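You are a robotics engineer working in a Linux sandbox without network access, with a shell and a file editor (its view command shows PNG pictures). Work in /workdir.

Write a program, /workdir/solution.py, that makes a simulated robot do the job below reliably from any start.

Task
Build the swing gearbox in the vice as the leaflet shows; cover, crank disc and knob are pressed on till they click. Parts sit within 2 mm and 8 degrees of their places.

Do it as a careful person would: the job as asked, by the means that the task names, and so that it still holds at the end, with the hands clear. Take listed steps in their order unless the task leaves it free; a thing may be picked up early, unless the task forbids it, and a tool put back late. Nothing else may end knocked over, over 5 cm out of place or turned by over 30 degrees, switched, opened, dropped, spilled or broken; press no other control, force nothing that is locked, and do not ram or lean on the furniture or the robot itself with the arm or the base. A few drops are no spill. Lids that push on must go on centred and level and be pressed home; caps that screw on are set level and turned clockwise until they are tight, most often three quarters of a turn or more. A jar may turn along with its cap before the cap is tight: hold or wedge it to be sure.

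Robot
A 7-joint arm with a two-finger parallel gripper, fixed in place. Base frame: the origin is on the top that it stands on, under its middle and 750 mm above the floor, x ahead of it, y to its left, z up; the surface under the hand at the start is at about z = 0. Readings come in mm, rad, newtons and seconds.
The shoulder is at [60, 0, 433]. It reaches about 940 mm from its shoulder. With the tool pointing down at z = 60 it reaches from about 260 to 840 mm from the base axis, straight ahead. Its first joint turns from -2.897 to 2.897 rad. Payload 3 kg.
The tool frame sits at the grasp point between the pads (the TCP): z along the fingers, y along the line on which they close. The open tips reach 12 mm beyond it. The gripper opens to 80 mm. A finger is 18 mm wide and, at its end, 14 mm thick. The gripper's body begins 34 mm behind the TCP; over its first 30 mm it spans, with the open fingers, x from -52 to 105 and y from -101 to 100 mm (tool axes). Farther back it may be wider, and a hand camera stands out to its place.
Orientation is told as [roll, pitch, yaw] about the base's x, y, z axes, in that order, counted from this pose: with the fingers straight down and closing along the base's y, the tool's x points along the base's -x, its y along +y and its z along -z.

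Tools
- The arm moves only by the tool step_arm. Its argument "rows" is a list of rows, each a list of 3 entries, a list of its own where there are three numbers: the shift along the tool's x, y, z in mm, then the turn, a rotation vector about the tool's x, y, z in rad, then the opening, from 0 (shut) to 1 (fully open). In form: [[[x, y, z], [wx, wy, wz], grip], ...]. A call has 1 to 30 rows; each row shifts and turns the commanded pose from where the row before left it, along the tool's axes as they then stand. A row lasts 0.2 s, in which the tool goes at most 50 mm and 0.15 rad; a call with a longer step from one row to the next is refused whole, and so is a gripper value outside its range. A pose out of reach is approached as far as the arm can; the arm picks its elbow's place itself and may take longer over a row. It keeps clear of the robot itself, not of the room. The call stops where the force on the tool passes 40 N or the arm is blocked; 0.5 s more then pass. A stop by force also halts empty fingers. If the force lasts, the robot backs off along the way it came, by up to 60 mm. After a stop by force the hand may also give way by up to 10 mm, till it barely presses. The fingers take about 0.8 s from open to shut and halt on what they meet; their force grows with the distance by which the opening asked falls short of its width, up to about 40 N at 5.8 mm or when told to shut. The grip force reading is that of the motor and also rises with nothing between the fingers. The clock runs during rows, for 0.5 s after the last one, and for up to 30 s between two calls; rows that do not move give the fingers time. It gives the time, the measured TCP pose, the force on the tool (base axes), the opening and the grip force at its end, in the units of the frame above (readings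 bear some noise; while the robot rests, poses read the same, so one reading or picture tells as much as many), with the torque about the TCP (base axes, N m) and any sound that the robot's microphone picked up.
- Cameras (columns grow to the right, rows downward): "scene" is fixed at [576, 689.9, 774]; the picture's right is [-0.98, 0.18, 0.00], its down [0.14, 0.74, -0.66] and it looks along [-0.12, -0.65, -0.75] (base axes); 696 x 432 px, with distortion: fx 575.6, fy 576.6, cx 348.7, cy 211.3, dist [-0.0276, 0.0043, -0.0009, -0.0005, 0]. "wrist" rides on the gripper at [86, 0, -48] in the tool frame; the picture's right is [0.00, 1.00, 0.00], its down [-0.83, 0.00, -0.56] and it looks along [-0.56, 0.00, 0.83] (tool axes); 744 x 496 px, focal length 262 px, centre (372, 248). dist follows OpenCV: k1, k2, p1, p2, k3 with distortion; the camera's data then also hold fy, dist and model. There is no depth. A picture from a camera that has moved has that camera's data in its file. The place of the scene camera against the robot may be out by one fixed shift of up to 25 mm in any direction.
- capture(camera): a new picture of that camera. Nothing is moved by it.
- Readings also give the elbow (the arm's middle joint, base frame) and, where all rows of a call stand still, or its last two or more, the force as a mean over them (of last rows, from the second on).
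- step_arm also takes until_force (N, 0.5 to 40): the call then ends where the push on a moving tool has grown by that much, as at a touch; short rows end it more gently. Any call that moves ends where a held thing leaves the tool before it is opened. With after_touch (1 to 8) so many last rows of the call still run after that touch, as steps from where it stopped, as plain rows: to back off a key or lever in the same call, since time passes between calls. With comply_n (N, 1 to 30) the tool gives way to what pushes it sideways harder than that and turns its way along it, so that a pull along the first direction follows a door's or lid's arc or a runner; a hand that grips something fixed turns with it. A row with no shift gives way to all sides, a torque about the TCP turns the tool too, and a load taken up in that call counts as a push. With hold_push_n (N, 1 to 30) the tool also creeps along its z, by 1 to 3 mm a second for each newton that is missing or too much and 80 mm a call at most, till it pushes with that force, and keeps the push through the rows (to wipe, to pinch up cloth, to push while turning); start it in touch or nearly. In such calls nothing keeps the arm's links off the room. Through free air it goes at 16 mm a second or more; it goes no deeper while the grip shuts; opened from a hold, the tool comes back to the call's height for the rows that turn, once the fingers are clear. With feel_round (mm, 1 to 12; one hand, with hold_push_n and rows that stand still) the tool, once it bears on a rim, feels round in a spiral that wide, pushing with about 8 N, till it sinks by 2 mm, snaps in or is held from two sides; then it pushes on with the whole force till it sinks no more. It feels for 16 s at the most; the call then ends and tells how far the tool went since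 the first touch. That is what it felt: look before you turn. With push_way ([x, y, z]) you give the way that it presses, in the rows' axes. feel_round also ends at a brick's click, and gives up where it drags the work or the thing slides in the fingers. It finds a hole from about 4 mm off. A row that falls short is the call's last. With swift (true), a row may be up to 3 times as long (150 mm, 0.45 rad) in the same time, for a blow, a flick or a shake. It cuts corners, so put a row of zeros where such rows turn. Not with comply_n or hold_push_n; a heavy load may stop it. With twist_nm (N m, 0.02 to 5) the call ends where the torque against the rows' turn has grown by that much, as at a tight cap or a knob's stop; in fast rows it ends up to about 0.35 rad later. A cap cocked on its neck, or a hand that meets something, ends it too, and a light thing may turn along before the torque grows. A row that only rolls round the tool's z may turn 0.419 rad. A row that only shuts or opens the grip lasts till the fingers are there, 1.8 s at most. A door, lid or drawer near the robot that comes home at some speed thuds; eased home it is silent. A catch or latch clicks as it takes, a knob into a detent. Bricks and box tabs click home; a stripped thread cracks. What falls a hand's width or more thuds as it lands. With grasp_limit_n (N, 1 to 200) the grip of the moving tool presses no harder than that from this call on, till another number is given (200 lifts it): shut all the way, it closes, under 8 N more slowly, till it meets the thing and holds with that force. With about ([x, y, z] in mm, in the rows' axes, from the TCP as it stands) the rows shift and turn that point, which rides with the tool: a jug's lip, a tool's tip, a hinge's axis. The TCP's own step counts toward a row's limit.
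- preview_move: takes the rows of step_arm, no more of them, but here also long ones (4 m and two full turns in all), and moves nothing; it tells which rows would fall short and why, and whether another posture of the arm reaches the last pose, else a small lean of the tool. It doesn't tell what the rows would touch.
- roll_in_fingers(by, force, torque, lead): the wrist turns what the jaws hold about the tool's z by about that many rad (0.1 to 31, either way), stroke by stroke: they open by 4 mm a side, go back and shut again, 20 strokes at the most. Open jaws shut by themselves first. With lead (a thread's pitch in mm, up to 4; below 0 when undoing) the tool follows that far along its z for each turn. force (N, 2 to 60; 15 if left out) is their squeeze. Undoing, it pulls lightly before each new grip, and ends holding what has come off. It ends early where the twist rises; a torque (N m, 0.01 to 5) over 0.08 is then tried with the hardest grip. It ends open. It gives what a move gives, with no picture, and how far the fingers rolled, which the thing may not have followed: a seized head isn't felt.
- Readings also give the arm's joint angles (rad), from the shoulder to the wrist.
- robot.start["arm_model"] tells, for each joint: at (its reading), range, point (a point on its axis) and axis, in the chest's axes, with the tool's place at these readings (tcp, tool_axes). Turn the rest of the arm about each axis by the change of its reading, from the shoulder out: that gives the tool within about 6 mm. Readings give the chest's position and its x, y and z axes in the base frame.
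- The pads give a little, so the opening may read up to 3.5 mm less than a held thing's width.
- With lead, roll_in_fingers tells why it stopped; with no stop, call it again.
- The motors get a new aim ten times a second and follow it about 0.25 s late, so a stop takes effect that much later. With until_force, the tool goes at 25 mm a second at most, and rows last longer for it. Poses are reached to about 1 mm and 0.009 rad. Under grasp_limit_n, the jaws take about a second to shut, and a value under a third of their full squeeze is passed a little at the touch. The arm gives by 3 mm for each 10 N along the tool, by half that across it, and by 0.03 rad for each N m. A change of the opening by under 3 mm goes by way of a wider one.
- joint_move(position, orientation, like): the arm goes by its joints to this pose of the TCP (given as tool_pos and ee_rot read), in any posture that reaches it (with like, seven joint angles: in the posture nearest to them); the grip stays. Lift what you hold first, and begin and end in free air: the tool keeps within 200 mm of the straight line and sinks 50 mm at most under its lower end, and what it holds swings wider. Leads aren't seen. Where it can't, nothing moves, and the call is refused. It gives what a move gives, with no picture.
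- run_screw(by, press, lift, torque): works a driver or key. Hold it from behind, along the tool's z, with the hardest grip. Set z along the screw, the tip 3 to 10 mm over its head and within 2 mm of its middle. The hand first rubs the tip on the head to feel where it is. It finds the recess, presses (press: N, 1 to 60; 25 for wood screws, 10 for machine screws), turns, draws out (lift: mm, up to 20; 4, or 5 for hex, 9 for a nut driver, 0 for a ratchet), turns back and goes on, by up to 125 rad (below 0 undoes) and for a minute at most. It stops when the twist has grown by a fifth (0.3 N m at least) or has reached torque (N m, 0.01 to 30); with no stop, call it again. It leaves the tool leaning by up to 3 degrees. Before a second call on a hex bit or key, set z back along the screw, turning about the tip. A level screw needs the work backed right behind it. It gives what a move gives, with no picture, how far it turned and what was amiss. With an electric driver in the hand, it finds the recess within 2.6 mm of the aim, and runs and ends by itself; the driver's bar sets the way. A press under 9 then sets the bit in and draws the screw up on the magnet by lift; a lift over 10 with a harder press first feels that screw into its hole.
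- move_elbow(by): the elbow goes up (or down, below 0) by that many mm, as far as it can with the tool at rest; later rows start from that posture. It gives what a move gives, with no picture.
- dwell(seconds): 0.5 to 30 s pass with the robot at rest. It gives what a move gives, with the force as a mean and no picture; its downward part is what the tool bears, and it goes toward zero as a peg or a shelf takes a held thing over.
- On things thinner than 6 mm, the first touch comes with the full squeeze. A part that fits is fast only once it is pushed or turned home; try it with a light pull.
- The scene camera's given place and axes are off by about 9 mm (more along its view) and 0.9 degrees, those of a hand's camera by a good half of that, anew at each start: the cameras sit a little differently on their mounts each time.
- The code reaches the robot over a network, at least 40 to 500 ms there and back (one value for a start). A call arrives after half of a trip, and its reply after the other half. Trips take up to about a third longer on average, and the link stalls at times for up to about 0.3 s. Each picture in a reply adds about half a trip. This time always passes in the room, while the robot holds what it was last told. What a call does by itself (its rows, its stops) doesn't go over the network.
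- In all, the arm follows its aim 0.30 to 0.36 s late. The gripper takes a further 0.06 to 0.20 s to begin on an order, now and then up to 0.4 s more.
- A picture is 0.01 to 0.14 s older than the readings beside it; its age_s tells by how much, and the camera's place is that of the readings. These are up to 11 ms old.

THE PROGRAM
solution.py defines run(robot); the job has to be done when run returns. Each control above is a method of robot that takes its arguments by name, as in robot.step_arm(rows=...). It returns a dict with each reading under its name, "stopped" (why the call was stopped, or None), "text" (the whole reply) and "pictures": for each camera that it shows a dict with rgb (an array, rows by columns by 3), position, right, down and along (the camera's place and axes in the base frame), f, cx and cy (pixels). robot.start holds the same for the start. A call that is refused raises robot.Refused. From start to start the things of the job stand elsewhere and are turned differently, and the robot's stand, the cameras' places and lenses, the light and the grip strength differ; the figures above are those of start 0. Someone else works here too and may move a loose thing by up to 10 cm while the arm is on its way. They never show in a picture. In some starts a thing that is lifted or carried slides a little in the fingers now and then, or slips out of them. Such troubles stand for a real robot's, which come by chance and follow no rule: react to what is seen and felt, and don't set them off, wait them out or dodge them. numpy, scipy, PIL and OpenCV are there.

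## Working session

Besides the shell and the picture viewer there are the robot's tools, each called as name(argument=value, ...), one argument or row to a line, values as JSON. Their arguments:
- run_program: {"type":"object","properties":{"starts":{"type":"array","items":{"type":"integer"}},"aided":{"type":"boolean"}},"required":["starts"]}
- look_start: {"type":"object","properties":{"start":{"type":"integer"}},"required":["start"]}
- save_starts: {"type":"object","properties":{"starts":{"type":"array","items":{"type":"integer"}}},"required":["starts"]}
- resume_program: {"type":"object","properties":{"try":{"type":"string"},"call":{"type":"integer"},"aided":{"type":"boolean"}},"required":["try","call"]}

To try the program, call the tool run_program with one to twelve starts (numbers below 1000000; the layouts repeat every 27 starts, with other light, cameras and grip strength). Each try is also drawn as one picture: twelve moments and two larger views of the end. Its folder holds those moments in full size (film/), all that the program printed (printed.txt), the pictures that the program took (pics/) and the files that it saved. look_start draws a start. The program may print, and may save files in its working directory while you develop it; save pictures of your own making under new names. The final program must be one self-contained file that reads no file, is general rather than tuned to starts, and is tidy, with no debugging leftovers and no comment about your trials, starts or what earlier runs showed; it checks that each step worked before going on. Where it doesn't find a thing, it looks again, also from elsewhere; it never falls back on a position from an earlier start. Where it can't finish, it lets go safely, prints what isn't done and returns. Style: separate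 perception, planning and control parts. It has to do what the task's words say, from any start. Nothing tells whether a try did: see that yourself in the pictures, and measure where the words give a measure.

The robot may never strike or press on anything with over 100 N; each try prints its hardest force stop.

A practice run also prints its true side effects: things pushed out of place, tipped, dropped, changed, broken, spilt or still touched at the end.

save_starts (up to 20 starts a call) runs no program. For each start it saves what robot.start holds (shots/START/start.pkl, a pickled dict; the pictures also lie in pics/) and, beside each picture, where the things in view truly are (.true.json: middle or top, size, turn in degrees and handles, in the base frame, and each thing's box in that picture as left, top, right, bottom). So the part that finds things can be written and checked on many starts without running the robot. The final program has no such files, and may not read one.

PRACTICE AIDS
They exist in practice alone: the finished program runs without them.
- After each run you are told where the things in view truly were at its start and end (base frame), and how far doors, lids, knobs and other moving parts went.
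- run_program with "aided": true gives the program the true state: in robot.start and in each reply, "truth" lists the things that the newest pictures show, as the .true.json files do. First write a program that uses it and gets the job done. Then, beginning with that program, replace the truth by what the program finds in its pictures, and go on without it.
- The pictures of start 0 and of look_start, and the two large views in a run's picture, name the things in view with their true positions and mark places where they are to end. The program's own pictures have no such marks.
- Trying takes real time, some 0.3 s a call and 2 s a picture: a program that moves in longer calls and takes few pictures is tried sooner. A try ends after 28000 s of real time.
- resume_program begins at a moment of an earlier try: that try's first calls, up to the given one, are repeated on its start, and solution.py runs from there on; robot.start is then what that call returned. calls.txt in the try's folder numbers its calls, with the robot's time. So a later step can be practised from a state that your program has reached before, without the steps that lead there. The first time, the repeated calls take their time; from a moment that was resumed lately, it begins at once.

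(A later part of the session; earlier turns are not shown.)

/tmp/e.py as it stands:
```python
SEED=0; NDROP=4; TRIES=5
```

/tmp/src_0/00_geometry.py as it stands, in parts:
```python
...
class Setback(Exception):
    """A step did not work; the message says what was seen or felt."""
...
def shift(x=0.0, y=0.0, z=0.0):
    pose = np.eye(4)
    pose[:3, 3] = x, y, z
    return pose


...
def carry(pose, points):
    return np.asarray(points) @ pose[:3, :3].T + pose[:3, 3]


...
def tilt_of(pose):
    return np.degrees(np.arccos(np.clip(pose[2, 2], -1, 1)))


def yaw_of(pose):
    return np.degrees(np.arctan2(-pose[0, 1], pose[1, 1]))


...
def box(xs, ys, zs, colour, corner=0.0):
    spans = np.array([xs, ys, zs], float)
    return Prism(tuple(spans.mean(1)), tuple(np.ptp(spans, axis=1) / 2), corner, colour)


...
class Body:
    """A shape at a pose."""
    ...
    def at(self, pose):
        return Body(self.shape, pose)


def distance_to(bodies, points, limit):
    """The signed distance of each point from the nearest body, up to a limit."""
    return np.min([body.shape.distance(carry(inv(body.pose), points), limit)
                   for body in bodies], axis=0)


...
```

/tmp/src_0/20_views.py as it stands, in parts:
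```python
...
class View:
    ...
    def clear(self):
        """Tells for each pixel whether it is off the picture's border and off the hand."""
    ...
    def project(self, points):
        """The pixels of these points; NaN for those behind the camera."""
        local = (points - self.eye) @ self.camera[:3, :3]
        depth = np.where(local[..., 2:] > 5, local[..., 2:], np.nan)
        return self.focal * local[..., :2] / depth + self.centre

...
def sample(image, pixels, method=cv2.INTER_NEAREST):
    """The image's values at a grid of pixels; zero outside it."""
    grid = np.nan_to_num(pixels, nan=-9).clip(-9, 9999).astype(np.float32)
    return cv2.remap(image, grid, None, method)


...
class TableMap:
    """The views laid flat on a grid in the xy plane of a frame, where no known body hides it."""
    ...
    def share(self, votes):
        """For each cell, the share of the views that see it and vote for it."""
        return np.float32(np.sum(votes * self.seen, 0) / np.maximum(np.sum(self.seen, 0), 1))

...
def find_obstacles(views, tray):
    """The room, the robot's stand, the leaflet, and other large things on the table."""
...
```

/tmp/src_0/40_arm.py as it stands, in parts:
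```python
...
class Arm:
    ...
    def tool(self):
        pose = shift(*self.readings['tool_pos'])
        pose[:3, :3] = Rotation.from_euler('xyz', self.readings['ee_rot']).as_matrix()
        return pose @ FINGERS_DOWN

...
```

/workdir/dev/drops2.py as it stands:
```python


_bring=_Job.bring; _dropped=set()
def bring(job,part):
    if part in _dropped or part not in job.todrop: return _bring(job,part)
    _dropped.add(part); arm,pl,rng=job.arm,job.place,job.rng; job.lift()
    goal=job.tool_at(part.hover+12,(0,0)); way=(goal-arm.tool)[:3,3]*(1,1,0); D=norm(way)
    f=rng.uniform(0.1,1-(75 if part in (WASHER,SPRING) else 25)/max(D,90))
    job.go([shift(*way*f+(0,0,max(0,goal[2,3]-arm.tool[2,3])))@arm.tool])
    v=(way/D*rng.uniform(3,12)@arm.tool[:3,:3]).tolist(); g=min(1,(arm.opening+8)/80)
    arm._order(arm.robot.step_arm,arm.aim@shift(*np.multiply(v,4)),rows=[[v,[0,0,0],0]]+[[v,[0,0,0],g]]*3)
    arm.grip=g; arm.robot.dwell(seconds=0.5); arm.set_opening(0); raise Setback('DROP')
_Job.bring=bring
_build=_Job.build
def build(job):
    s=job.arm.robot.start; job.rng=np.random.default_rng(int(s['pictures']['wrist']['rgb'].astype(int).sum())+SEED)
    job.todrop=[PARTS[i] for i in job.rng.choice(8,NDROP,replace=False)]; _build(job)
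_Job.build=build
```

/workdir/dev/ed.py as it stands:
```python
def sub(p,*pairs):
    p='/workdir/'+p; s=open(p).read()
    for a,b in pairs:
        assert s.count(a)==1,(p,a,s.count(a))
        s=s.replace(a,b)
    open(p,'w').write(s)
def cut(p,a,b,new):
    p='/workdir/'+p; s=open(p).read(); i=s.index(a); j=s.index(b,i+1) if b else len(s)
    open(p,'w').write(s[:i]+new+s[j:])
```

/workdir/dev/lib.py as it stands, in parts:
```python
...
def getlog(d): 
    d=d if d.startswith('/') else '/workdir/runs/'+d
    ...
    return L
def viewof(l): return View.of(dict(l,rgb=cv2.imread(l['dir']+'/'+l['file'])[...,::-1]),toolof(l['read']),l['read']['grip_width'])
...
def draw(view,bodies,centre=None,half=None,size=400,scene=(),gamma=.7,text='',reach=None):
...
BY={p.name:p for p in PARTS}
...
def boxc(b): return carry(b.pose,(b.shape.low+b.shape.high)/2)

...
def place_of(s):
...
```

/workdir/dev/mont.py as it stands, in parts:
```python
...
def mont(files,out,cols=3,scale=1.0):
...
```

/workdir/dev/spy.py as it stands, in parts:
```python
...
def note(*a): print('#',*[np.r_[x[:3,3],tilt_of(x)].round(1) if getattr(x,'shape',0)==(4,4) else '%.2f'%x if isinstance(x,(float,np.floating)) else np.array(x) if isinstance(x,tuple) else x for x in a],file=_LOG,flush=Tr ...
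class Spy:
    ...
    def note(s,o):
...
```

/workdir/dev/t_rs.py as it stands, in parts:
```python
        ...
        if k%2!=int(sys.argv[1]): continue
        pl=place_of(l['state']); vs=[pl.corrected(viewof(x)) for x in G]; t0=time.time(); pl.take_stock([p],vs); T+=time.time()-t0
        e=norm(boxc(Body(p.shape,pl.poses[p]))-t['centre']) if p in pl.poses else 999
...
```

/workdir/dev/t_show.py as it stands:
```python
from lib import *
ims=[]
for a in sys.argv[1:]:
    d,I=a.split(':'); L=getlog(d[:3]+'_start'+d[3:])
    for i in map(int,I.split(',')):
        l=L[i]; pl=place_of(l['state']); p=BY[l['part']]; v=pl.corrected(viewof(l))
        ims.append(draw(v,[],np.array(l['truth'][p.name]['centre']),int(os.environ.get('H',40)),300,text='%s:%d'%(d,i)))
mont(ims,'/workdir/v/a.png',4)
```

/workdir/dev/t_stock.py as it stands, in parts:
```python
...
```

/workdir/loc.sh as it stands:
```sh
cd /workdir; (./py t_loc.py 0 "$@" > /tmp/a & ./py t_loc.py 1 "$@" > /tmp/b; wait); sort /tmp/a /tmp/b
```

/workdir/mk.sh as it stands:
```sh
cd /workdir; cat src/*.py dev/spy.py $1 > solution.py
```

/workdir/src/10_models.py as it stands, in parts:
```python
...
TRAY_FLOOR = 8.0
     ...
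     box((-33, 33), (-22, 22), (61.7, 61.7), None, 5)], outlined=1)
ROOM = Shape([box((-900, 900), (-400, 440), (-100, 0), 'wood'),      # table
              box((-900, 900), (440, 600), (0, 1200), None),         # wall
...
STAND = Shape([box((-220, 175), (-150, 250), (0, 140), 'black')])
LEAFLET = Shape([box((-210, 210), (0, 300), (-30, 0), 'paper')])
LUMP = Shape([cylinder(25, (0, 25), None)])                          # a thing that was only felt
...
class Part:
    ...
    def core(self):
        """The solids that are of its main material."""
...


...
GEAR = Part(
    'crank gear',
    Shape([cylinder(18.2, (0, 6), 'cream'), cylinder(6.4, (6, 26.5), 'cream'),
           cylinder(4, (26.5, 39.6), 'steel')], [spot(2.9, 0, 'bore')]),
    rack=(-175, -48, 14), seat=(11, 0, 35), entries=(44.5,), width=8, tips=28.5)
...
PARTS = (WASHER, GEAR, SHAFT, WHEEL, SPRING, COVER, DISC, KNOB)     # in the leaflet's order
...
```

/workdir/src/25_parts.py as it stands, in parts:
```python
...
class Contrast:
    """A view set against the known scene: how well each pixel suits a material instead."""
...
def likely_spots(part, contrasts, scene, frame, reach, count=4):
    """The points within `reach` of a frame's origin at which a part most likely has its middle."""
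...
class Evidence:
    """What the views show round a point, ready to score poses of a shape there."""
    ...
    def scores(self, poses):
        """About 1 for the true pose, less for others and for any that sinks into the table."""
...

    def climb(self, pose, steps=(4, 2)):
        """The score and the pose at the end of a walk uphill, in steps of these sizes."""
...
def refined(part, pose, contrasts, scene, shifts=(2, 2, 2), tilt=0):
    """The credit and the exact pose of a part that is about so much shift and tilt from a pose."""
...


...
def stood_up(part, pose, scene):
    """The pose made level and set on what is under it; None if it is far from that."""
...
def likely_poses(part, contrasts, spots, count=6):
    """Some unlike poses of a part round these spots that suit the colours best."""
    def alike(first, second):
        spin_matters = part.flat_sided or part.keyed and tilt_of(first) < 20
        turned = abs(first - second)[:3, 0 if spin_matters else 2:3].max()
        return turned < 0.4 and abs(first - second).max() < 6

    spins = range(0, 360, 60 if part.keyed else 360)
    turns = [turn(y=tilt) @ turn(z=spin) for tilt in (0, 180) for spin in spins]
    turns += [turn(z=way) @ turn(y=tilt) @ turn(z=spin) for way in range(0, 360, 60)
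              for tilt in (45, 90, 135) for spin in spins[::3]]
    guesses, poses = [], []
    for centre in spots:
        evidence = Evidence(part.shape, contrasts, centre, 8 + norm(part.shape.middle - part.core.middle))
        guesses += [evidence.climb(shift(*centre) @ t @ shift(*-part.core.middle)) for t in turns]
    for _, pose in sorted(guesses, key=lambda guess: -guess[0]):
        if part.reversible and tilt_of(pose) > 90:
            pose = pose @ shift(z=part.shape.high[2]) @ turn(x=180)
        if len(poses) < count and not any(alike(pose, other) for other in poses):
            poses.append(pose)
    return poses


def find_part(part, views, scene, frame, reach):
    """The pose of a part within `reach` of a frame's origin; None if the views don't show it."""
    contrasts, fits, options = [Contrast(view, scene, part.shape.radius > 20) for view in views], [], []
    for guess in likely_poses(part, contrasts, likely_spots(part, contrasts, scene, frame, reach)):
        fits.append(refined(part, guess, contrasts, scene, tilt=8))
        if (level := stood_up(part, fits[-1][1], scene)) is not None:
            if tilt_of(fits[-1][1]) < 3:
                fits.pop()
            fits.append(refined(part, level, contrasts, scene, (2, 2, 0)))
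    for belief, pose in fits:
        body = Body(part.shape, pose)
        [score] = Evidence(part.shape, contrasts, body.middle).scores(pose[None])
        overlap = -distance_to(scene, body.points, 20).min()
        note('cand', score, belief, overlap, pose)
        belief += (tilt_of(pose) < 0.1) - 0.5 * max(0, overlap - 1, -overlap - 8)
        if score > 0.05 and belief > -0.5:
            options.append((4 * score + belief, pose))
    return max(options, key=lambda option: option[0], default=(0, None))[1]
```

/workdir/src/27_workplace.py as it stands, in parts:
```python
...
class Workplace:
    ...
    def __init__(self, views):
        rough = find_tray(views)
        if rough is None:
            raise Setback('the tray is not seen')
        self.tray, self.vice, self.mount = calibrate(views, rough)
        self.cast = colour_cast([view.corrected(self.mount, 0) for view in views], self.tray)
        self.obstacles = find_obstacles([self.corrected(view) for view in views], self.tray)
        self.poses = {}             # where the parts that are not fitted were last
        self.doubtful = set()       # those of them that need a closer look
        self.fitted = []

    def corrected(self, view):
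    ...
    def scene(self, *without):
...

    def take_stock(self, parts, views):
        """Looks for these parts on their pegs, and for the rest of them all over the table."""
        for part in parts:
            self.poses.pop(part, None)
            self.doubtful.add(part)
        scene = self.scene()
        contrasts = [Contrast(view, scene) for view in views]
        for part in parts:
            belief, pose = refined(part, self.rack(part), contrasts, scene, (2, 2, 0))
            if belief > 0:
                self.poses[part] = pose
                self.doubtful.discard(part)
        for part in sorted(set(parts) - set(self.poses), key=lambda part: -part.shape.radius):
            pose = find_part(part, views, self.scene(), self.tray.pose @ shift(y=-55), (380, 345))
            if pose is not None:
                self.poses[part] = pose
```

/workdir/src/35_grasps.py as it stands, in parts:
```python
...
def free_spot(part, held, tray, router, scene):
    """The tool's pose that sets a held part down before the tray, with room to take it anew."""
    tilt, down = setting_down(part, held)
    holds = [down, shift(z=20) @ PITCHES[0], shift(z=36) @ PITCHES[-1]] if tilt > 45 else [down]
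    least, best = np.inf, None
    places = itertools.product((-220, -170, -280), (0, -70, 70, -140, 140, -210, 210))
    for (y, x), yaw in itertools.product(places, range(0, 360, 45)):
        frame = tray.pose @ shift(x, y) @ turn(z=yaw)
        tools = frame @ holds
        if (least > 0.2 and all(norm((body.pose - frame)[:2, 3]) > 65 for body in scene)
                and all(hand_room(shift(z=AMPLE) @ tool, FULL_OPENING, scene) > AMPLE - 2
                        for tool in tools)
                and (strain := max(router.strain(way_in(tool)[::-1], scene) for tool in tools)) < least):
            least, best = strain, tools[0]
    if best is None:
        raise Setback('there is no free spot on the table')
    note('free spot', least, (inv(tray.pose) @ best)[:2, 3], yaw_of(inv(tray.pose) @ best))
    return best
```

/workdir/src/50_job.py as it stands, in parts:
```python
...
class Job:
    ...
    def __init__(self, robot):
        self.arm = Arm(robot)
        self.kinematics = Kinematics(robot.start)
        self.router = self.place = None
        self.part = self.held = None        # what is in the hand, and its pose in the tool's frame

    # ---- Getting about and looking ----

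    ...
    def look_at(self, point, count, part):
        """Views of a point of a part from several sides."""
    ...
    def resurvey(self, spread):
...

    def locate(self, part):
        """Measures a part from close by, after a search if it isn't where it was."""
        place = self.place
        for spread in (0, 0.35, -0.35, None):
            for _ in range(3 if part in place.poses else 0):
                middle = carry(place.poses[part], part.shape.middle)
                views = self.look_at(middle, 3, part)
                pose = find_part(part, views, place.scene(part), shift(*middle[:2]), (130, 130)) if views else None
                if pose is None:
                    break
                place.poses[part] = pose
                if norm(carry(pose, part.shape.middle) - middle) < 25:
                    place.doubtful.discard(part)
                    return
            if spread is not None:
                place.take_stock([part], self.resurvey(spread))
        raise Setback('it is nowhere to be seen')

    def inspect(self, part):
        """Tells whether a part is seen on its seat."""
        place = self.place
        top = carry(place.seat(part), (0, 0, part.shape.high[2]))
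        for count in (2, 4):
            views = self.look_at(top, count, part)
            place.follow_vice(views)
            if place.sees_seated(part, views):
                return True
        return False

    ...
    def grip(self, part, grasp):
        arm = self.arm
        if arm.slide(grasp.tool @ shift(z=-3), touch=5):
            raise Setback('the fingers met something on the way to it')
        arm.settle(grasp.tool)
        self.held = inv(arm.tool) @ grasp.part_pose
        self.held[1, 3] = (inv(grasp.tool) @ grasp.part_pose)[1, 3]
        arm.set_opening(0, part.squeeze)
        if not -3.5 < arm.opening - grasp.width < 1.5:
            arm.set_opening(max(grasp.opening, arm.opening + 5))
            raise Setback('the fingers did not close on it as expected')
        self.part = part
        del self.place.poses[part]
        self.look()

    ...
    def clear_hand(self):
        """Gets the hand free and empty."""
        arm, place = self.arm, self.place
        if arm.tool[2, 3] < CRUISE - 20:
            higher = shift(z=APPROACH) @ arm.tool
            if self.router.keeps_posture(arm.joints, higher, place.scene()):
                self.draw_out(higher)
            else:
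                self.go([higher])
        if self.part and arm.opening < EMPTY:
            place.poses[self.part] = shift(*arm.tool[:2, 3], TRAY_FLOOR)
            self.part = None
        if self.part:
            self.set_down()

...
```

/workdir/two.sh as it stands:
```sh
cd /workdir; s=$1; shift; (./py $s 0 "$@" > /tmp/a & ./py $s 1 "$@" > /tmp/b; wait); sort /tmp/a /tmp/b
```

View /workdir/v/a.png

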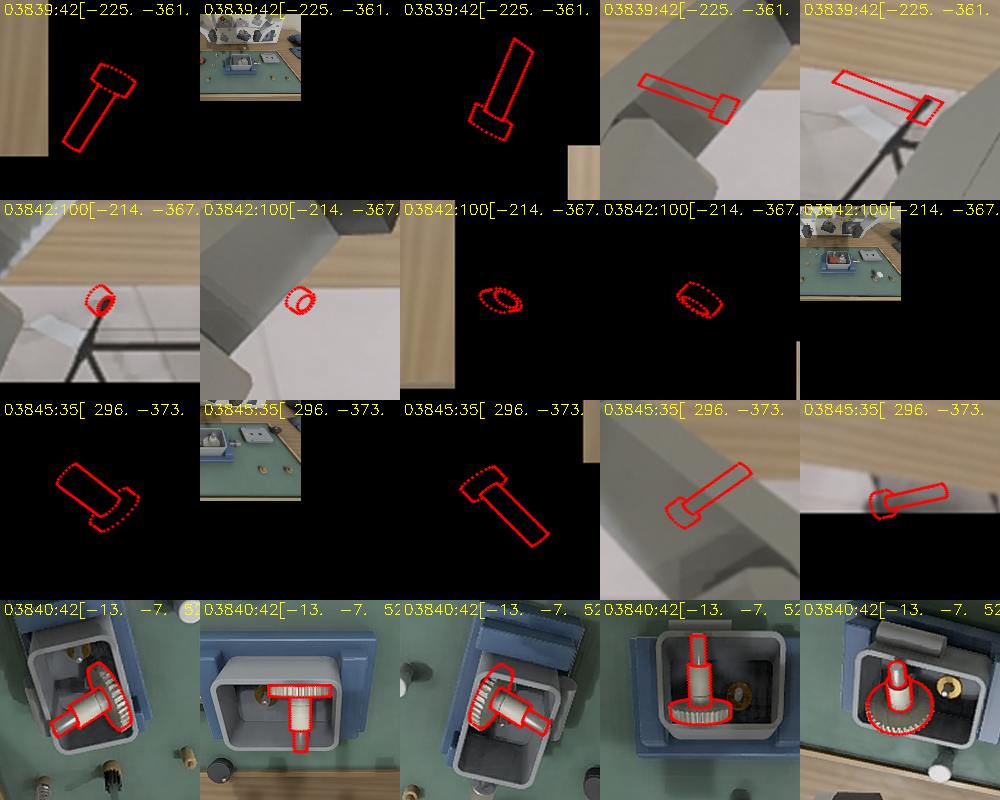

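```bash
cd /workdir && cat > dev/t_edge.py <<'E'
import lib
from lib import *
o=[]
for d in sorted(glob.glob('/workdir/runs/03[0158]*')):
    L=getlog(d); l=[l for l in L if l['state']][0]; pl=place_of(l['state']); vs=[pl.corrected(viewof(x)) for x in L if x['tag']=='get_bearings/survey']
    T=TableMap(vs,pl.tray.pose@shift(y=-380),(300,120)); w=(T.share(T.redness-T.blueness>0.25)>0.3).sum(1); ys=T.grid[:,0,1]-380
    o.append((int(d.split('start')[1])%27,int(ys[np.argmax(w>0.3*w[-20:].min())]),inv(pl.tray.pose)[:2,3].round().tolist()))
print(sorted(dict((a,(a,b,c)) for a,b,c in o).values()))
N=[]; lib.note=lambda *a: N.append(a)
L=getlog('038_start40'); l=L[46]; pl=place_of(l['state']); sv=[pl.corrected(viewof(x)) for x in L[42:47]]; pl.take_stock([GEAR],sv); P=pl.poses[GEAR]; sc=pl.scene(GEAR)
I=[i for i,l in enumerate(L) if l['tag'].endswith('locate/look_at/look') and i>46]
for i in I[::3]:
    off=norm(L[i]['state']['poses']['crank gear'][:3,3]-P[:3,3])
    if off>100: continue
    vs=[pl.corrected(viewof(x)) for x in L[i:i+3]]; C=[Contrast(v,sc,True) for v in vs]; b,Q=refined(GEAR,P,C,sc,tilt=8)
    print(i,'%.0f'%off,'%.1f'%b,Evidence(GEAR.shape,C,carry(Q,GEAR.shape.middle)).scores(Q[None]),(Q-P)[:3,3], find_part(GEAR,vs,sc,shift(*P[:2,3]),(130,130)) is not None)
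E
./py t_edge.py
```

```text
[(1, -364, [-500.0, -215.0]), (2, -364, [499.0, -265.0]), (3, -368, [449.0, -265.0]), (4, -364, [-501.0, -215.0]), (5, -364, [500.0, -265.0]), (6, -364, [-450.0, -266.0]), (7, -364, [-500.0, -214.0]), (8, -364, [450.0, -266.0]), (9, -364, [500.0, -265.0]), (10, -364, [-450.0, -266.0]), (11, -364, [500.0, -266.0]), (12, -364, [-451.0, -264.0]), (13, -364, [-451.0, -265.0]), (14, -364, [-451.0, -264.0]), (15, -364, [399.0, -266.0]), (16, -364, [-450.0, -264.0]), (17, -364, [-450.0, -265.0]), (18, -364, [-450.0, -264.0]), (19, -364, [-450.0, -265.0]), (20, -364, [350.0, -265.0]), (21, -364, [450.0, -265.0]), (22, -364, [-450.0, -265.0]), (23, -364, [-501.0, -213.0]), (24, -364, [-450.0, -264.0]), (25, -364, [500.0, -264.0]), (26, -364, [-451.0, -264.0])]
47 50 -0.1 [-0.26] [ 0.13 -0.24 -0.43] False
55 3 0.2 [-0.21] [ 0.35  0.08 -0.25] False
71 3 -0.4 [-0.16] [ 0.43 -0.17 -0.14] False
79 3 0.2 [-0.17] [ 0.53 -0.13 -0.57] False
100 4 -0.1 [-0.16] [ 0.21 -0.11 -0.2 ] False
108 4 0.1 [-0.2] [ 0.36 -0.19 -0.55] False
116 0 0.8 [-0.03] [ 0.06 -0.09  0.27] False
157 0 0.3 [-0.17] [-0.07  0.23 -0.1 ] False
```

```bash
cd /workdir && grep -v -E "# cand|survey|look_at" runs/038_start41/notes.txt | sed -n '/# grasp crank gear False/,$p' | cut -c1-170 | head -40; H=45 ./py t_show.py 03841:109,110,111,119,125,126,127,128
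```

```text
# grasp crank gear False 105.54 118.46 12.80
249 415s fetch/approach/set_opening [ -76.8 -141.9   99.7] y-90 F [-1.  0.  0.] w 24.8 q3 0.0 
250 419s fetch/approach/go/swing_to/jump [  18.8 -121.4   94.9] y-90 F [0. 0. 0.] w 24.8 q3 0.0 
251 420s fetch/approach/go/swing_to/jump [  18.8 -121.6   42.4] y-90 F [-0.  0. -0.] w 24.8 q3 0.0 
252 fetch/approach/look x109.png
# pregrasp 1.68 0.93
253 422s fetch/grip/slide [ 18.4 -92.4  26.4] y-90 F [ 0. -0. -0.] w 24.8 q3 0.1 
254 424s fetch/grip/settle/jump [ 18.3 -91.   26.2] y-90 F [-0. -0.  0.] w 24.8 q3 0.1 
255 425s fetch/grip/set_opening [ 18.3 -91.   26.2] y-90 F [-0.  0.  0.] w 11.6 q3 0.1 
256 fetch/grip/look x110.png
257 427s fetch/stand_up/lift/draw_out/slide [ 17.2 -91.3  61.2] y-90 F [ 0. -0. -0.] w 11.6 q3 0.1 
258 fetch/stand_up/lift/look x111.png
# free spot 0.00 [   0. -220.] 45.00
259 429s fetch/stand_up/set_down/go/swing_to/jump [ 17.1 -91.2  94.4] y-90 F [ 1. -0. -1.] w 11.6 q3 0.1 
260 432s fetch/stand_up/set_down/go/swing_to/swing_to/jump [  29.2 -148.    92.8] y-29 F [-0.  0.  0.] w 0.1 q3 0.0 the held thing left the tool; the commanded pose is no
# SETBACK crank gear the held thing left the tool
261 434s clear_hand/draw_out/slide [  29.6 -147.9  127.4] y-29 F [1. 0. 0.] w 0.1 q3 0.0 
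# rough vice [ 0.13 -0.26] [ 0.03 -0.13]
# vice 0.99 [ 0.02 -0.13  0.  ] 0.14
# vice 0.92 [0.01 0.09 0.  ] 0.09
# inspect 2.10
# on seat thrust washer [ 0.55 -0.08 -0.12] 0.00 0.00
# on seat crank gear [  69.05 -209.88  -16.19] 0.00 112.85
# grasp crank gear False 112.85 151.15 12.80
290 478s fetch/approach/set_opening [ 195.1 -220.4   99.7] y44 F [ 0. -0.  1.] w 25.3 q3 0.0 
291 482s fetch/approach/go/swing_to/swing_to/jump [ 115.3 -184.1   62.1] y163 F [-0.  0.  1.] w 25.3 q3 0.2 
292 484s fetch/approach/go/swing_to/swing_to/jump [  72.  -168.1   47.9] y-79 F [0. 0. 0.] w 25.3 q3 0.3 
293 fetch/approach/look x125.png
# pregrasp 0.57 0.23
294 487s fetch/grip/slide [  74.5 -184.5   20.9] y-79 F [ 1.  1. -0.] w 25.3 q3 0.2 
295 488s fetch/grip/settle/jump [  74.2 -184.5   17.8] y-79 F [ 0. -0.  0.] w 25.3 q3 0.2 
296 489s fetch/grip/settle/jump [  74.2 -184.5   17.9] y-79 F [ 0. -0.  0.] w 25.3 q3 0.2 
297 490s fetch/grip/set_opening [  74.2 -184.5   17.8] y-79 F [-0. -0.  0.] w 11.9 q3 0.2 
298 fetch/grip/look x126.png
299 493s fetch/stand_up/lift/draw_out/slide [  75.  -184.7   51.4] y-79 F [ 0. -1. -0.] w 11.9 q3 0.3 
300 fetch/stand_up/lift/look x127.png
# free spot 0.00 [   0. -220.] 0.00
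301 494s fetch/stand_up/set_down/go/swing_to/jump [  75.4 -185.    94.8] y-79 F [-0.  1.  0.] w 11.9 q3 0.3 
302 498s fetch/stand_up/set_down/go/swing_to/swing_to/jump [  40.6 -255.6   81.2] y139 F [ 0. -0. -0.] w 0.0 q3 0.2 
303 499s fetch/stand_up/set_down/go/swing_to/swing_to/jump [  40.4 -255.5   81.1] y139 F [-0.  0.  1.] w 0.0 q3 0.2 the held thing left the tool; the commanded pose is noTraceback (most recent call last):
  File "/workdir/dev/t_show.py", line 6, in <module>
    l=L[i]; pl=place_of(l['state']); p=BY[l['part']]; v=pl.corrected(viewof(l))
      ~^^^
IndexError: list index out of range
```

View /workdir/v/a.png

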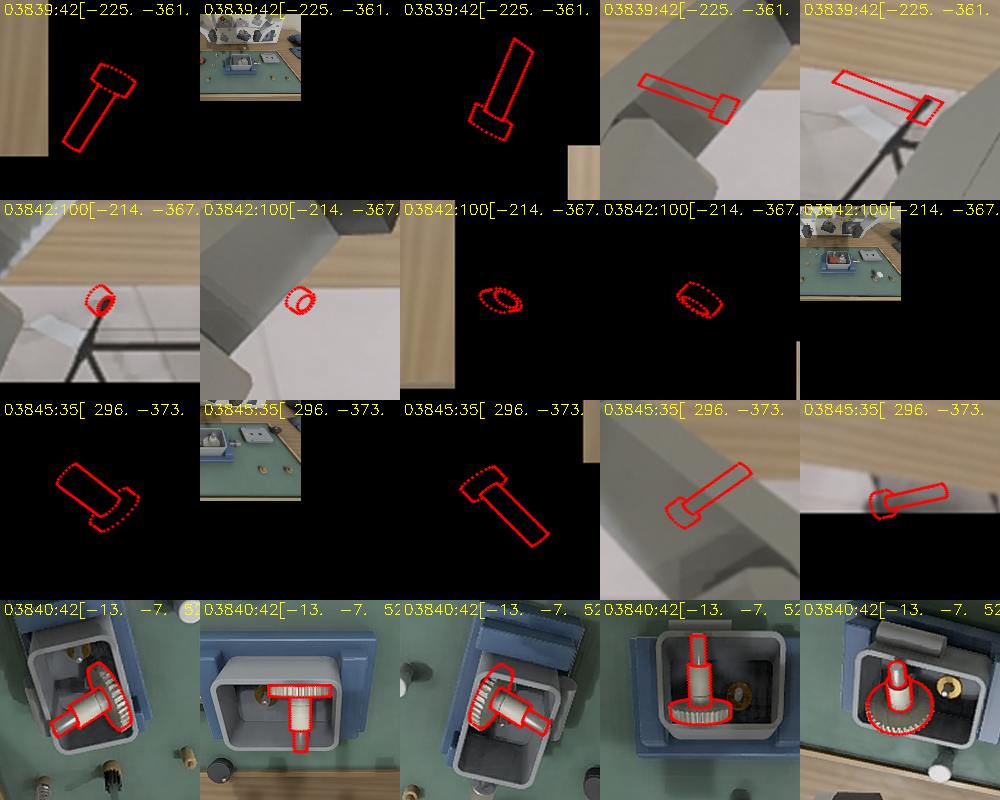

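```bash
cd /workdir && cat > /tmp/e1.py <<'E'
from ed import *
sub('src/10_models.py',("(-400, 440), (-100, 0)","(-360, 440), (-100, 0)"))
sub('src/27_workplace.py',("self.tray.pose @ shift(y=-55), (380, 345))","self.tray.pose @ shift(y=-30), (380, 315))"),
("        self.fitted = []\n","        self.trails = {}            # points under the way of a part that was lost from the hand\n        self.fitted = []\n"),
("    def take_stock(self","""    def lose(self, part, taken_at, missed_at):
        \"\"\"Notes that a part left the hand somewhere between two poses of the tool.\"\"\"
        self.poses[part] = shift(*missed_at[:2, 3], TRAY_FLOOR)
        self.trails[part] = [np.r_[pose[:2, 3], 20]
                             for pose in ((taken_at + missed_at) / 2, taken_at, missed_at)]

    def pin_down(self, part, views, point):
        \"\"\"Looks for a part in close views of a point; gives its middle, or None.\"\"\"
        pose = find_part(part, views, self.scene(part), shift(*point[:2]), (130, 130),
                         self.poses.get(part))
        if pose is None:
            return None
        self.poses[part] = pose
        return carry(pose, part.shape.middle)

    def take_stock(self"""))
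cut('src/50_job.py',"    def locate(self, part):","    def inspect(",'''    def leads(self, part):
        """Points at which a part may be: where it last was, along its trail, where surveys put it."""
        place = self.place
        trail = iter(place.trails.get(part, ()))
        for spread in (0, 0.35, -0.35, None):
            if part in place.poses:
                yield carry(place.poses[part], part.shape.middle)
            yield from itertools.islice(trail, 1)
            if spread is not None:
                place.take_stock([part], self.resurvey(spread))

    def locate(self, part):
        """Measures a part from close by, after a search if it isn't where it was."""
        for point in self.leads(part):
            for _ in range(3):
                found = self.place.pin_down(part, self.look_at(point, 3, part), point)
                if found is None:
                    break
                if norm(found - point) < 25:
                    self.place.doubtful.discard(part)
                    return
                point = found
        raise Setback('it is nowhere to be seen')

''')
cut('src/25_parts.py',"def find_part(",None,'''def find_part(part, views, scene, frame, reach, earlier=None):
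    """The pose of a part within `reach` of a frame's origin; None if the views don't show it.

    Where the colours tell too little, its outline may still bear out an `earlier` pose.
    """
    contrasts, fits, options = [Contrast(view, scene, part.shape.radius > 20) for view in views], [], []
    if not views:
        return None
    for guess in likely_poses(part, contrasts, likely_spots(part, contrasts, scene, frame, reach)):
        fits.append(refined(part, guess, contrasts, scene, tilt=8))
        if (level := stood_up(part, fits[-1][1], scene)) is not None:
            if tilt_of(fits[-1][1]) < 3:
                fits.pop()
            fits.append(refined(part, level, contrasts, scene, (2, 2, 0)))
    if earlier is not None:
        level = stood_up(part, earlier, scene) if tilt_of(earlier) < 3 else None
        fits.append(refined(part, earlier, contrasts, scene, tilt=8) if level is None
                    else refined(part, level, contrasts, scene, (2, 2, 0)))
    for belief, pose in fits:
        body = Body(part.shape, pose)
        [score] = Evidence(part.shape, contrasts, body.middle).scores(pose[None])
        overlap = -distance_to(scene, body.points, 20).min()
        note('cand', score, belief, overlap, pose)
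        belief += (tilt_of(pose) < 0.1) - 0.5 * max(0, overlap - 1, -overlap - 8)
        borne_out = earlier is not None and abs(body.points - body.at(earlier).points).max() < 2
        if (score > 0.05 or borne_out) and belief > -0.5:
            options.append((4 * score + belief, pose))
    return max(options, key=lambda option: option[0], default=(0, None))[1]


''')
sub('src/35_grasps.py',("(-220, -170, -280)","(-220, -170, -250)"))
sub('dev/t_loc.py',("(130,130))","(130,130),pl.poses[p])"))
E
./py /tmp/e1.py && sh two.sh t_rs.py 029 03 && sh loc.sh 029 03
```

```text
0332 13 washer [-98. -16. 129.] tilt 22 e 999
0332 36 washer [78. 51. 37.] tilt 3 e 999
0343 67 disc [ -5. -53.  16.] tilt 0 e 421
03839 42 shaft [-66.   2.  36.] tilt 0 e 489
03840 42 gear [-12.   2.  57.] tilt 64 e 430
03845 35 shaft [-71.   3.  36.] tilt 0 e 496
36 cases 3.9s
36 cases 4.1s
03112 14 washer [-108.  -57.   14.] tilt 90 off 9 got [0.3 2.6 0.4] [ 2.3 -0.6 -0. ]
0320 123 shaft [-144.  -45.   15.] tilt 85 off 37 got [ 0.7 -0.2  0.4] [70.5 16.2 -0. ]
0320 213 spring [-150.  -12.   13.] tilt 90 off 86 got [1.1 1.3 1.7] [ 23.1 -15.3   0. ]
0320 290 knob [ 123. -195.    8.] tilt 93 off 91 got [0.1 4.4 4.8] [ 5.2 -6.1  0. ]
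0320 66 washer [-76. -41.  10.] tilt 0 off 48
03212 109 shaft [-117.   35.   35.] tilt 0 off 19
03212 268 spring [-88. -39.  13.] tilt 0 off 43 got [0.4 0.9 3.3] [79.  87.1 -0. ]
03212 287 disc [-116.   20.   18.] tilt 23 off 24 got [0.3 1.5 0.1] [ 2.3  0.4 16.8]
03212 334 disc [-142. -147.   10.] tilt 90 off 91 got [ 0.8  3.3 -0.1] [ 2.6 -5.7  0. ]
03212 45 washer [141. -35.   9.] tilt 0 off 13
03219 194 cover [-89.   2.  28.] tilt 6 off 33 got [2.1 4.  0.8] [   1.4  164.4 -180. ] good [2.2 3.  1.8] good [2.2 2.4 3.3]
03219 229 disc [-165.  -83.   18.] tilt 90 off 72 got [ 0.4  2.  -0.5] [ 5.8  0.2 -0. ]
03219 77 shaft [-118.  -38.   35.] tilt 0 off 48 got [ 1.3  0.9 -5.8] [51.5 86.7 -0. ]
0332 18 washer [78. 51. 37.] tilt 3 off 84
0343 72 disc [ -5. -53.  16.] tilt 0 off 55 got [ 0.1  0.8 -0. ] [  0.7   0.  -88.4]
03840 47 gear [-12.   2.  57.] tilt 64 off 48
03846 101 cover [44. 43. 31.] tilt 63 off 53 got [ 0.4  3.3 -3.9] [17.5 43.1  0. ]
359 cases
359 cases
```

```bash
cd /workdir && time sh two.sh t_stock.py 030 031 035 038
```

```text
030_start8 5  pull knob true [ 96. -13.  18.] got [248. 217.   5.] (0.0, array([   0., -220.]), np.float64(1.1748633780015161e-17)) 0s
035_start36 5  pull knob true [ -91. -122.   10.] got [289. 199.   5.] (0.0, array([   0., -220.]), np.float64(-3.214538295010819e-15)) 0s
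real	4m33.653s
user	8m41.987s
sys	0m11.624s
```

```bash
cd /workdir && cat > dev/t_got2.py <<'E'
import lib
from lib import *
rows=[]; N=[]; lib.note=lambda *a: N.append(a)
for a in sys.argv[1:]:
    d,i=a.split(':'); d=d[:3]+'_start'+d[3:]; L=getlog(d); S=[x for x in L if x['tag']=='get_bearings/survey']
    if i.isdigit(): G=L[int(i):int(i)+5]; l=G[-1]; p=BY[l['part']]
    else: G=S; l=[l for l in L if l['state']][0]; p=[p for p in PARTS if i in p.name][0]
    pl=place_of(l['state']); t=l['truth'][p.name]; c=np.array(t['centre'])
    vs=[pl.corrected(viewof(x)) for x in G]; pl.obstacles=find_obstacles([pl.corrected(viewof(x)) for x in S],pl.tray); N.clear(); pl.take_stock([p],vs)
    B=[Body(p.shape,pl.poses[p])] if p in pl.poses else []
    print(a,len(pl.obstacles),*['%s e%.0f t%.0f|'%(np.round(n[1:4],2),norm(boxc(Body(p.shape,n[4]))-c),tilt_of(n[4])) for n in N if n[0]=='cand'])
    rows.append(np.hstack([draw(v,B,B[0].middle if B else c,60,200,text=a+str(B and carry(inv(pl.tray.pose),B[0].middle).round())) for v in vs]))
cv2.imwrite('/workdir/v/a.png',np.vstack(rows))
E
./py t_got2.py 0343:67 03839:42 03840:42 0308:knob 03536:knob
```

```text
0343:67 5 [0.61 1.67 1.46] e1 t9| [ 0.6   1.92 -0.  ] e0 t0| [0.62 1.68 3.88] e2 t32| [0.6  1.59 1.4 ] e0 t8| [ 0.61  1.94 -0.  ] e0 t0| [ 0.65  2.83 -0.  ] e0 t0| [0.61 1.93 1.22] e1 t7| [ 0.6   1.77 -0.  ] e1 t0| [0.61 1.52 3.9 ] e2 t47|
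03839:42 5 [0.14 2.42 0.  ] e1 t0| [0.02 1.42 3.94] e128 t94| [-0.02 -1.53 -0.47] e230 t24| [-0.01 -2.16  4.51] e239 t35| [ 0.02 -2.78  3.93] e102 t93| [-0.34  1.94 13.06] e127 t119|
03840:42 5 [0.12 1.76 0.5 ] e1 t64| [ 0.07 -0.86  1.1 ] e262 t121| [0.06 2.65 1.68] e430 t29| [ 0.12 -0.    3.88] e274 t158| [ 0.08  1.99 -2.42] e419 t96| [ 0.08  1.08 -2.56] e426 t111|
0308:knob 5 [1.49 0.49 2.84] e278 t113| [1.39 0.21 3.  ] e278 t36| [1.42 0.4  1.31] e277 t46| [1.53 1.2  2.59] e274 t28| [1.5  1.08 2.99] e277 t115| [1.35 0.07 2.75] e277 t36|
03536:knob 5 [0.7  1.23 5.56] e506 t111| [0.72 1.54 5.78] e503 t29| [0.7  0.86 4.85] e502 t159| [0.69 1.67 4.57] e502 t46| [0.6  2.18 6.53] e506 t78| [0.51 1.62 5.3 ] e504 t50|
```

View /workdir/v/a.png

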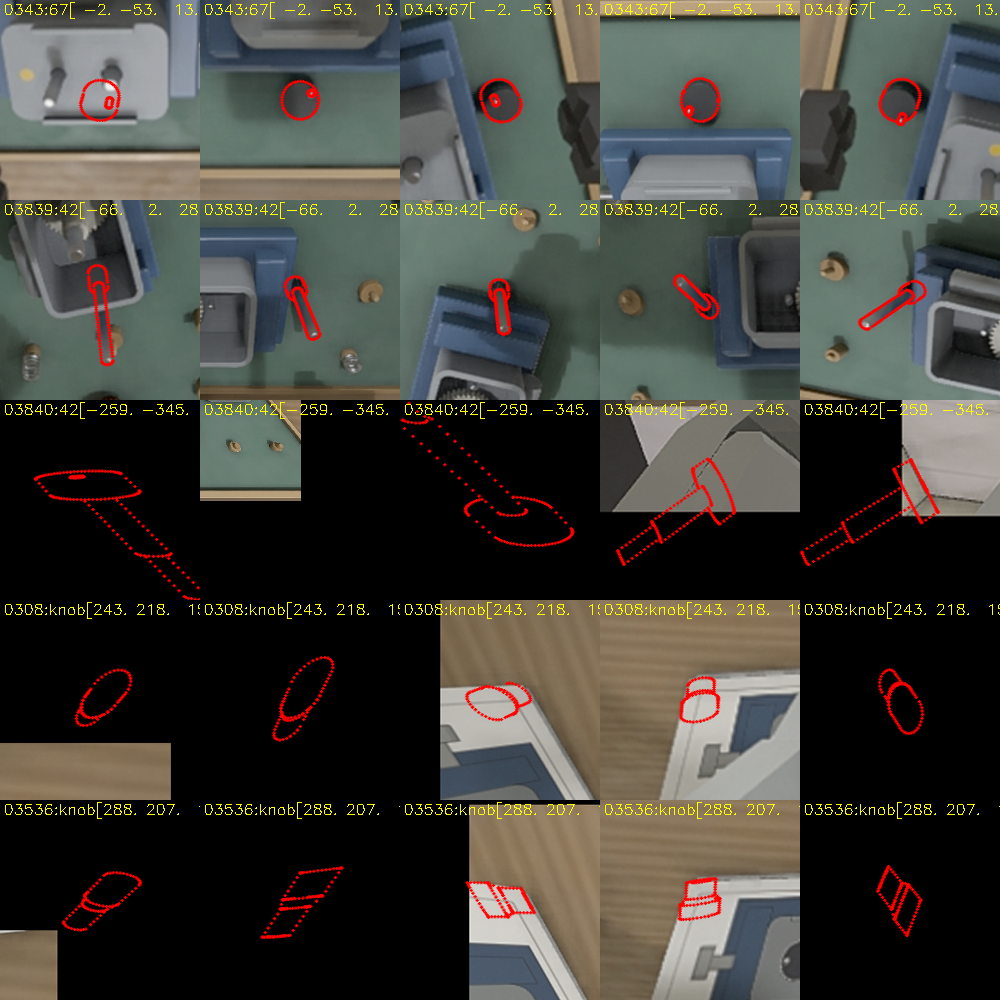

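```bash
cd /workdir && cat > dev/t_leaf.py <<'E'
from lib import *
ims=[]
for d in ('030_start8','035_start36','038_start39','034_start3'):
    L=getlog(d); l=[l for l in L if l['state']][0]; pl=place_of(l['state']); vs=[pl.corrected(viewof(x)) for x in L if x['tag']=='get_bearings/survey']
    ob=find_obstacles(vs,pl.tray); F=inv(pl.tray.pose)@ob[2].pose
    print(d,F[:3,3],yaw_of(F),[(k,carry(inv(pl.tray.pose),t['centre']),t.get('size')) for k,t in L[-1]['truth'].items() if k not in BY and 'housing' not in k])
    g=np.mgrid[-560:560:2,400:-400:-2,:1].T[0]; P=carry(pl.tray.pose,g)
    S=np.array([np.where(sample(v.clear,v.project(P))[...,None]>0,sample(v.image,v.project(P)),np.nan) for v in vs]); im=np.uint8(np.nan_to_num(np.exp(np.nanmedian(S,0))).clip(0,255))[...,::-1].copy()
    for b in ob[1:]:
        for p in carry(inv(pl.tray.pose),b.points):
            if abs(p[2])<3: cv2.circle(im,(int((p[0]+560)/2),int((400-p[1])/2)),1,(0,0,255),-1)
    ims.append(im)
mont(ims,'/workdir/v/a.png',2)
E
./py t_leaf.py 2>/dev/null
```

```text
030_start8 [ 28. 188.   0.] 6.0 [('gearbox tray', array([-0.38,  0.1 , 10.16]), [440.0, 200.0, 22.0]), ('gearbox leaflet', array([ 32.05, 284.05, 132.16]), [420.0, 193.0, 265.0]), ('blue work shorts', array([454.73,  74.41,  28.16]), None)]
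035_start36 [ 76. 180.   0.] 4.999999999999993 [('gearbox leaflet', array([ 77.97, 276.28, 132.2 ]), [420.0, 193.0, 265.0]), ('blue work shorts', array([455.56,  75.45,  28.2 ]), None), ('gearbox tray', array([ 0.18,  0.51, 10.2 ]), [440.0, 200.0, 22.0])]
038_start39 [ 64. 176.   0.] 1.9999999999999996 [('gearbox tray', array([-0.28, -0.04, 10.8 ]), [440.0, 200.0, 22.0]), ('gearbox leaflet', array([ 57.09, 271.88, 132.8 ]), [420.0, 193.0, 265.0]), ('blue work shorts', array([454.82,  74.34,  28.8 ]), None)]
034_start3 [  0. 180.   0.] -3.999999999999996 [('gearbox tray', array([-0.53,  0.52, 10.81]), [440.0, 200.0, 22.0]), ('gearbox leaflet', array([  2.45, 276.29, 132.81]), [420.0, 193.0, 265.0]), ('blue work shorts', array([454.89,  75.22,  28.81]), None)]
```

View /workdir/v/a.png

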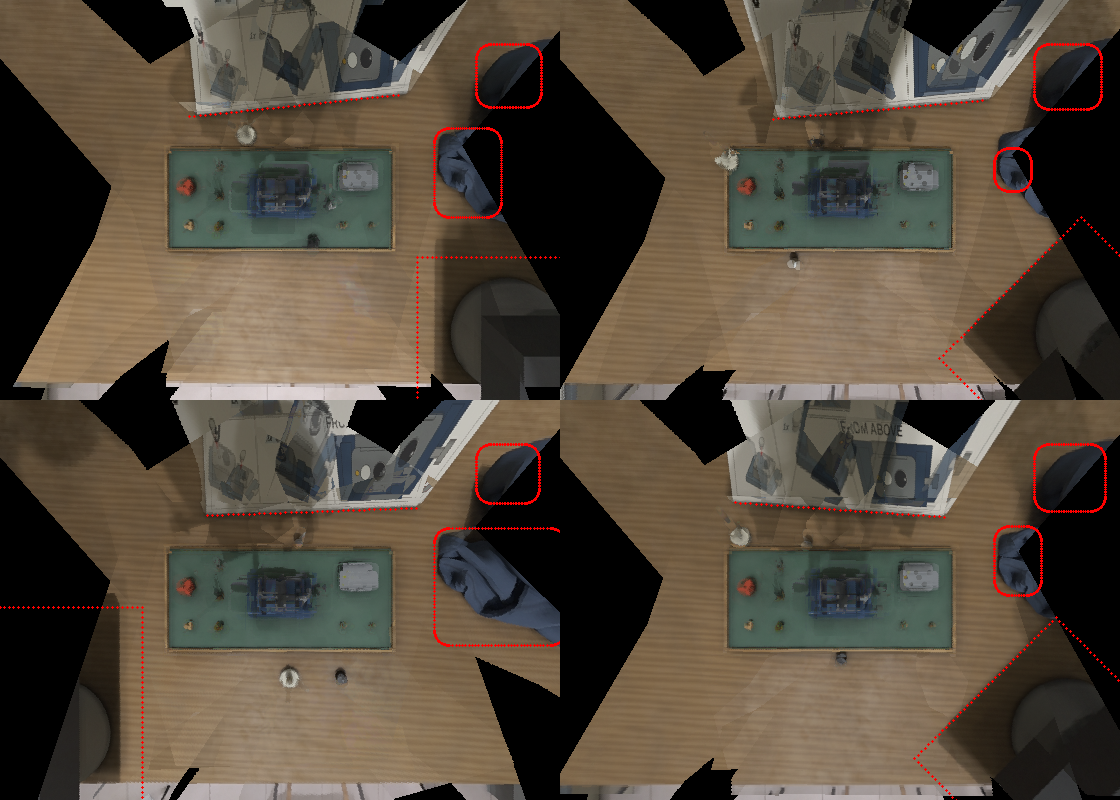

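```bash
cd /workdir && cat > /tmp/e1.py <<'E'
from ed import *
sub('src/10_models.py',("box((-210, 210), (0, 300), (-30, 0), 'paper')","box((-225, 225), (0, 300), (-30, 0), 'paper')"))
sub('src/25_parts.py',("""        guesses += [evidence.climb(shift(*centre) @ t @ shift(*-part.core.middle)) for t in turns]
    for _, pose in sorted(guesses, key=lambda guess: -guess[0]):
""","""        own = [evidence.climb(shift(*centre) @ t @ shift(*-part.core.middle)) for t in turns]
        second_best = sorted(score for score, _ in own)[-2]
        guesses += [(score, score >= max(second_best, 0), pose) for score, pose in own]
    for _, leads_its_spot, pose in sorted(guesses, key=lambda guess: -guess[0]):
"""),("        if len(poses) < count and not any(","        if (len(poses) < count or leads_its_spot) and not any("),
("            options.append((4 * score + belief, pose))","            options.append((4 * score + belief - norm((pose - frame)[:2, 3]) / 200, pose))"))
sub('src/50_job.py',("            place.poses[self.part] = shift(*arm.tool[:2, 3], TRAY_FLOOR)\n","            place.lose(self.part, self.taken_at, arm.tool)\n"),
("        self.part = part\n        del","        self.part, self.taken_at = part, arm.tool\n        del"),
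("its pose in the tool's frame\n","its pose in the tool's frame\n        self.taken_at = None                # the tool's pose when it was taken\n"))
sub('dev/t_rs.py',("t0=time.time(); pl.take","pl.obstacles=find_obstacles([pl.corrected(viewof(x)) for x in L if x['tag']=='get_bearings/survey'] or vs,pl.tray); t0=time.time(); pl.take"))
E
./py /tmp/e1.py && sh two.sh t_rs.py 029 03 && sh two.sh t_stock.py 030 031 035 038
```

```text
0332 13 washer [-98. -16. 129.] tilt 22 e 999
0332 36 washer [78. 51. 37.] tilt 3 e 999
03845 35 shaft [-71.   3.  36.] tilt 0 e 999
36 cases 5.9s
36 cases 6.0s
```

```bash
cd /workdir && sh loc.sh 029 03 | cut -c1-120; echo "SEED=0; NDROP=4; TRIES=6" > /tmp/e.py; sh mk.sh "dev/drops2.py /tmp/e.py"
```

```text
Still running in the background as job /tmp/bash_jobs.1000/d97096241241 (pid 9670).
```

```bash
cat /tmp/bash_jobs.1000/d97096241241/stdout
```

```text
03112 14 washer [-108.  -57.   14.] tilt 90 off 9 got [0.3 2.6 0.4] [ 2.3 -0.6 -0. ]
0320 123 shaft [-144.  -45.   15.] tilt 85 off 37 got [ 0.7 -0.2  0.4] [70.5 16.2 -0. ]
0320 213 spring [-150.  -12.   13.] tilt 90 off 86 got [1.1 1.3 1.7] [ 23.1 -15.3   0. ]
0320 290 knob [ 123. -195.    8.] tilt 93 off 91 got [0.1 4.4 4.8] [ 5.2 -6.1  0. ]
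0320 66 washer [-76. -41.  10.] tilt 0 off 48
03212 109 shaft [-117.   35.   35.] tilt 0 off 19
03212 268 spring [-88. -39.  13.] tilt 0 off 43 got [0.4 0.9 3.3] [79.  87.1 -0. ]
03212 287 disc [-116.   20.   18.] tilt 23 off 24 got [0.3 1.5 0.1] [ 2.3  0.4 16.8]
03212 334 disc [-142. -147.   10.] tilt 90 off 91 got [ 0.8  3.3 -0.1] [ 2.6 -5.7  0. ]
03212 45 washer [141. -35.   9.] tilt 0 off 13
03219 194 cover [-89.   2.  28.] tilt 6 off 33 got [2.1 4.  0.8] [   1.4  164.4 -180. ] good [2.2 3.  1.8] good [2.2 2.4
03219 229 disc [-165.  -83.   18.] tilt 90 off 72 got [ 0.4  2.  -0.5] [ 5.8  0.2 -0. ]
03219 77 shaft [-118.  -38.   35.] tilt 0 off 48 got [ 1.3  0.9 -5.8] [51.5 86.7 -0. ]
0332 18 washer [78. 51. 37.] tilt 3 off 84
0343 72 disc [ -5. -53.  16.] tilt 0 off 55 got [ 0.1  0.8 -0. ] [  0.7   0.  -88.4]
03840 47 gear [-12.   2.  57.] tilt 64 off 48
03846 101 cover [44. 43. 31.] tilt 63 off 53 got [ 0.4  3.3 -3.9] [17.5 43.1  0. ]
359 cases
359 cases
```

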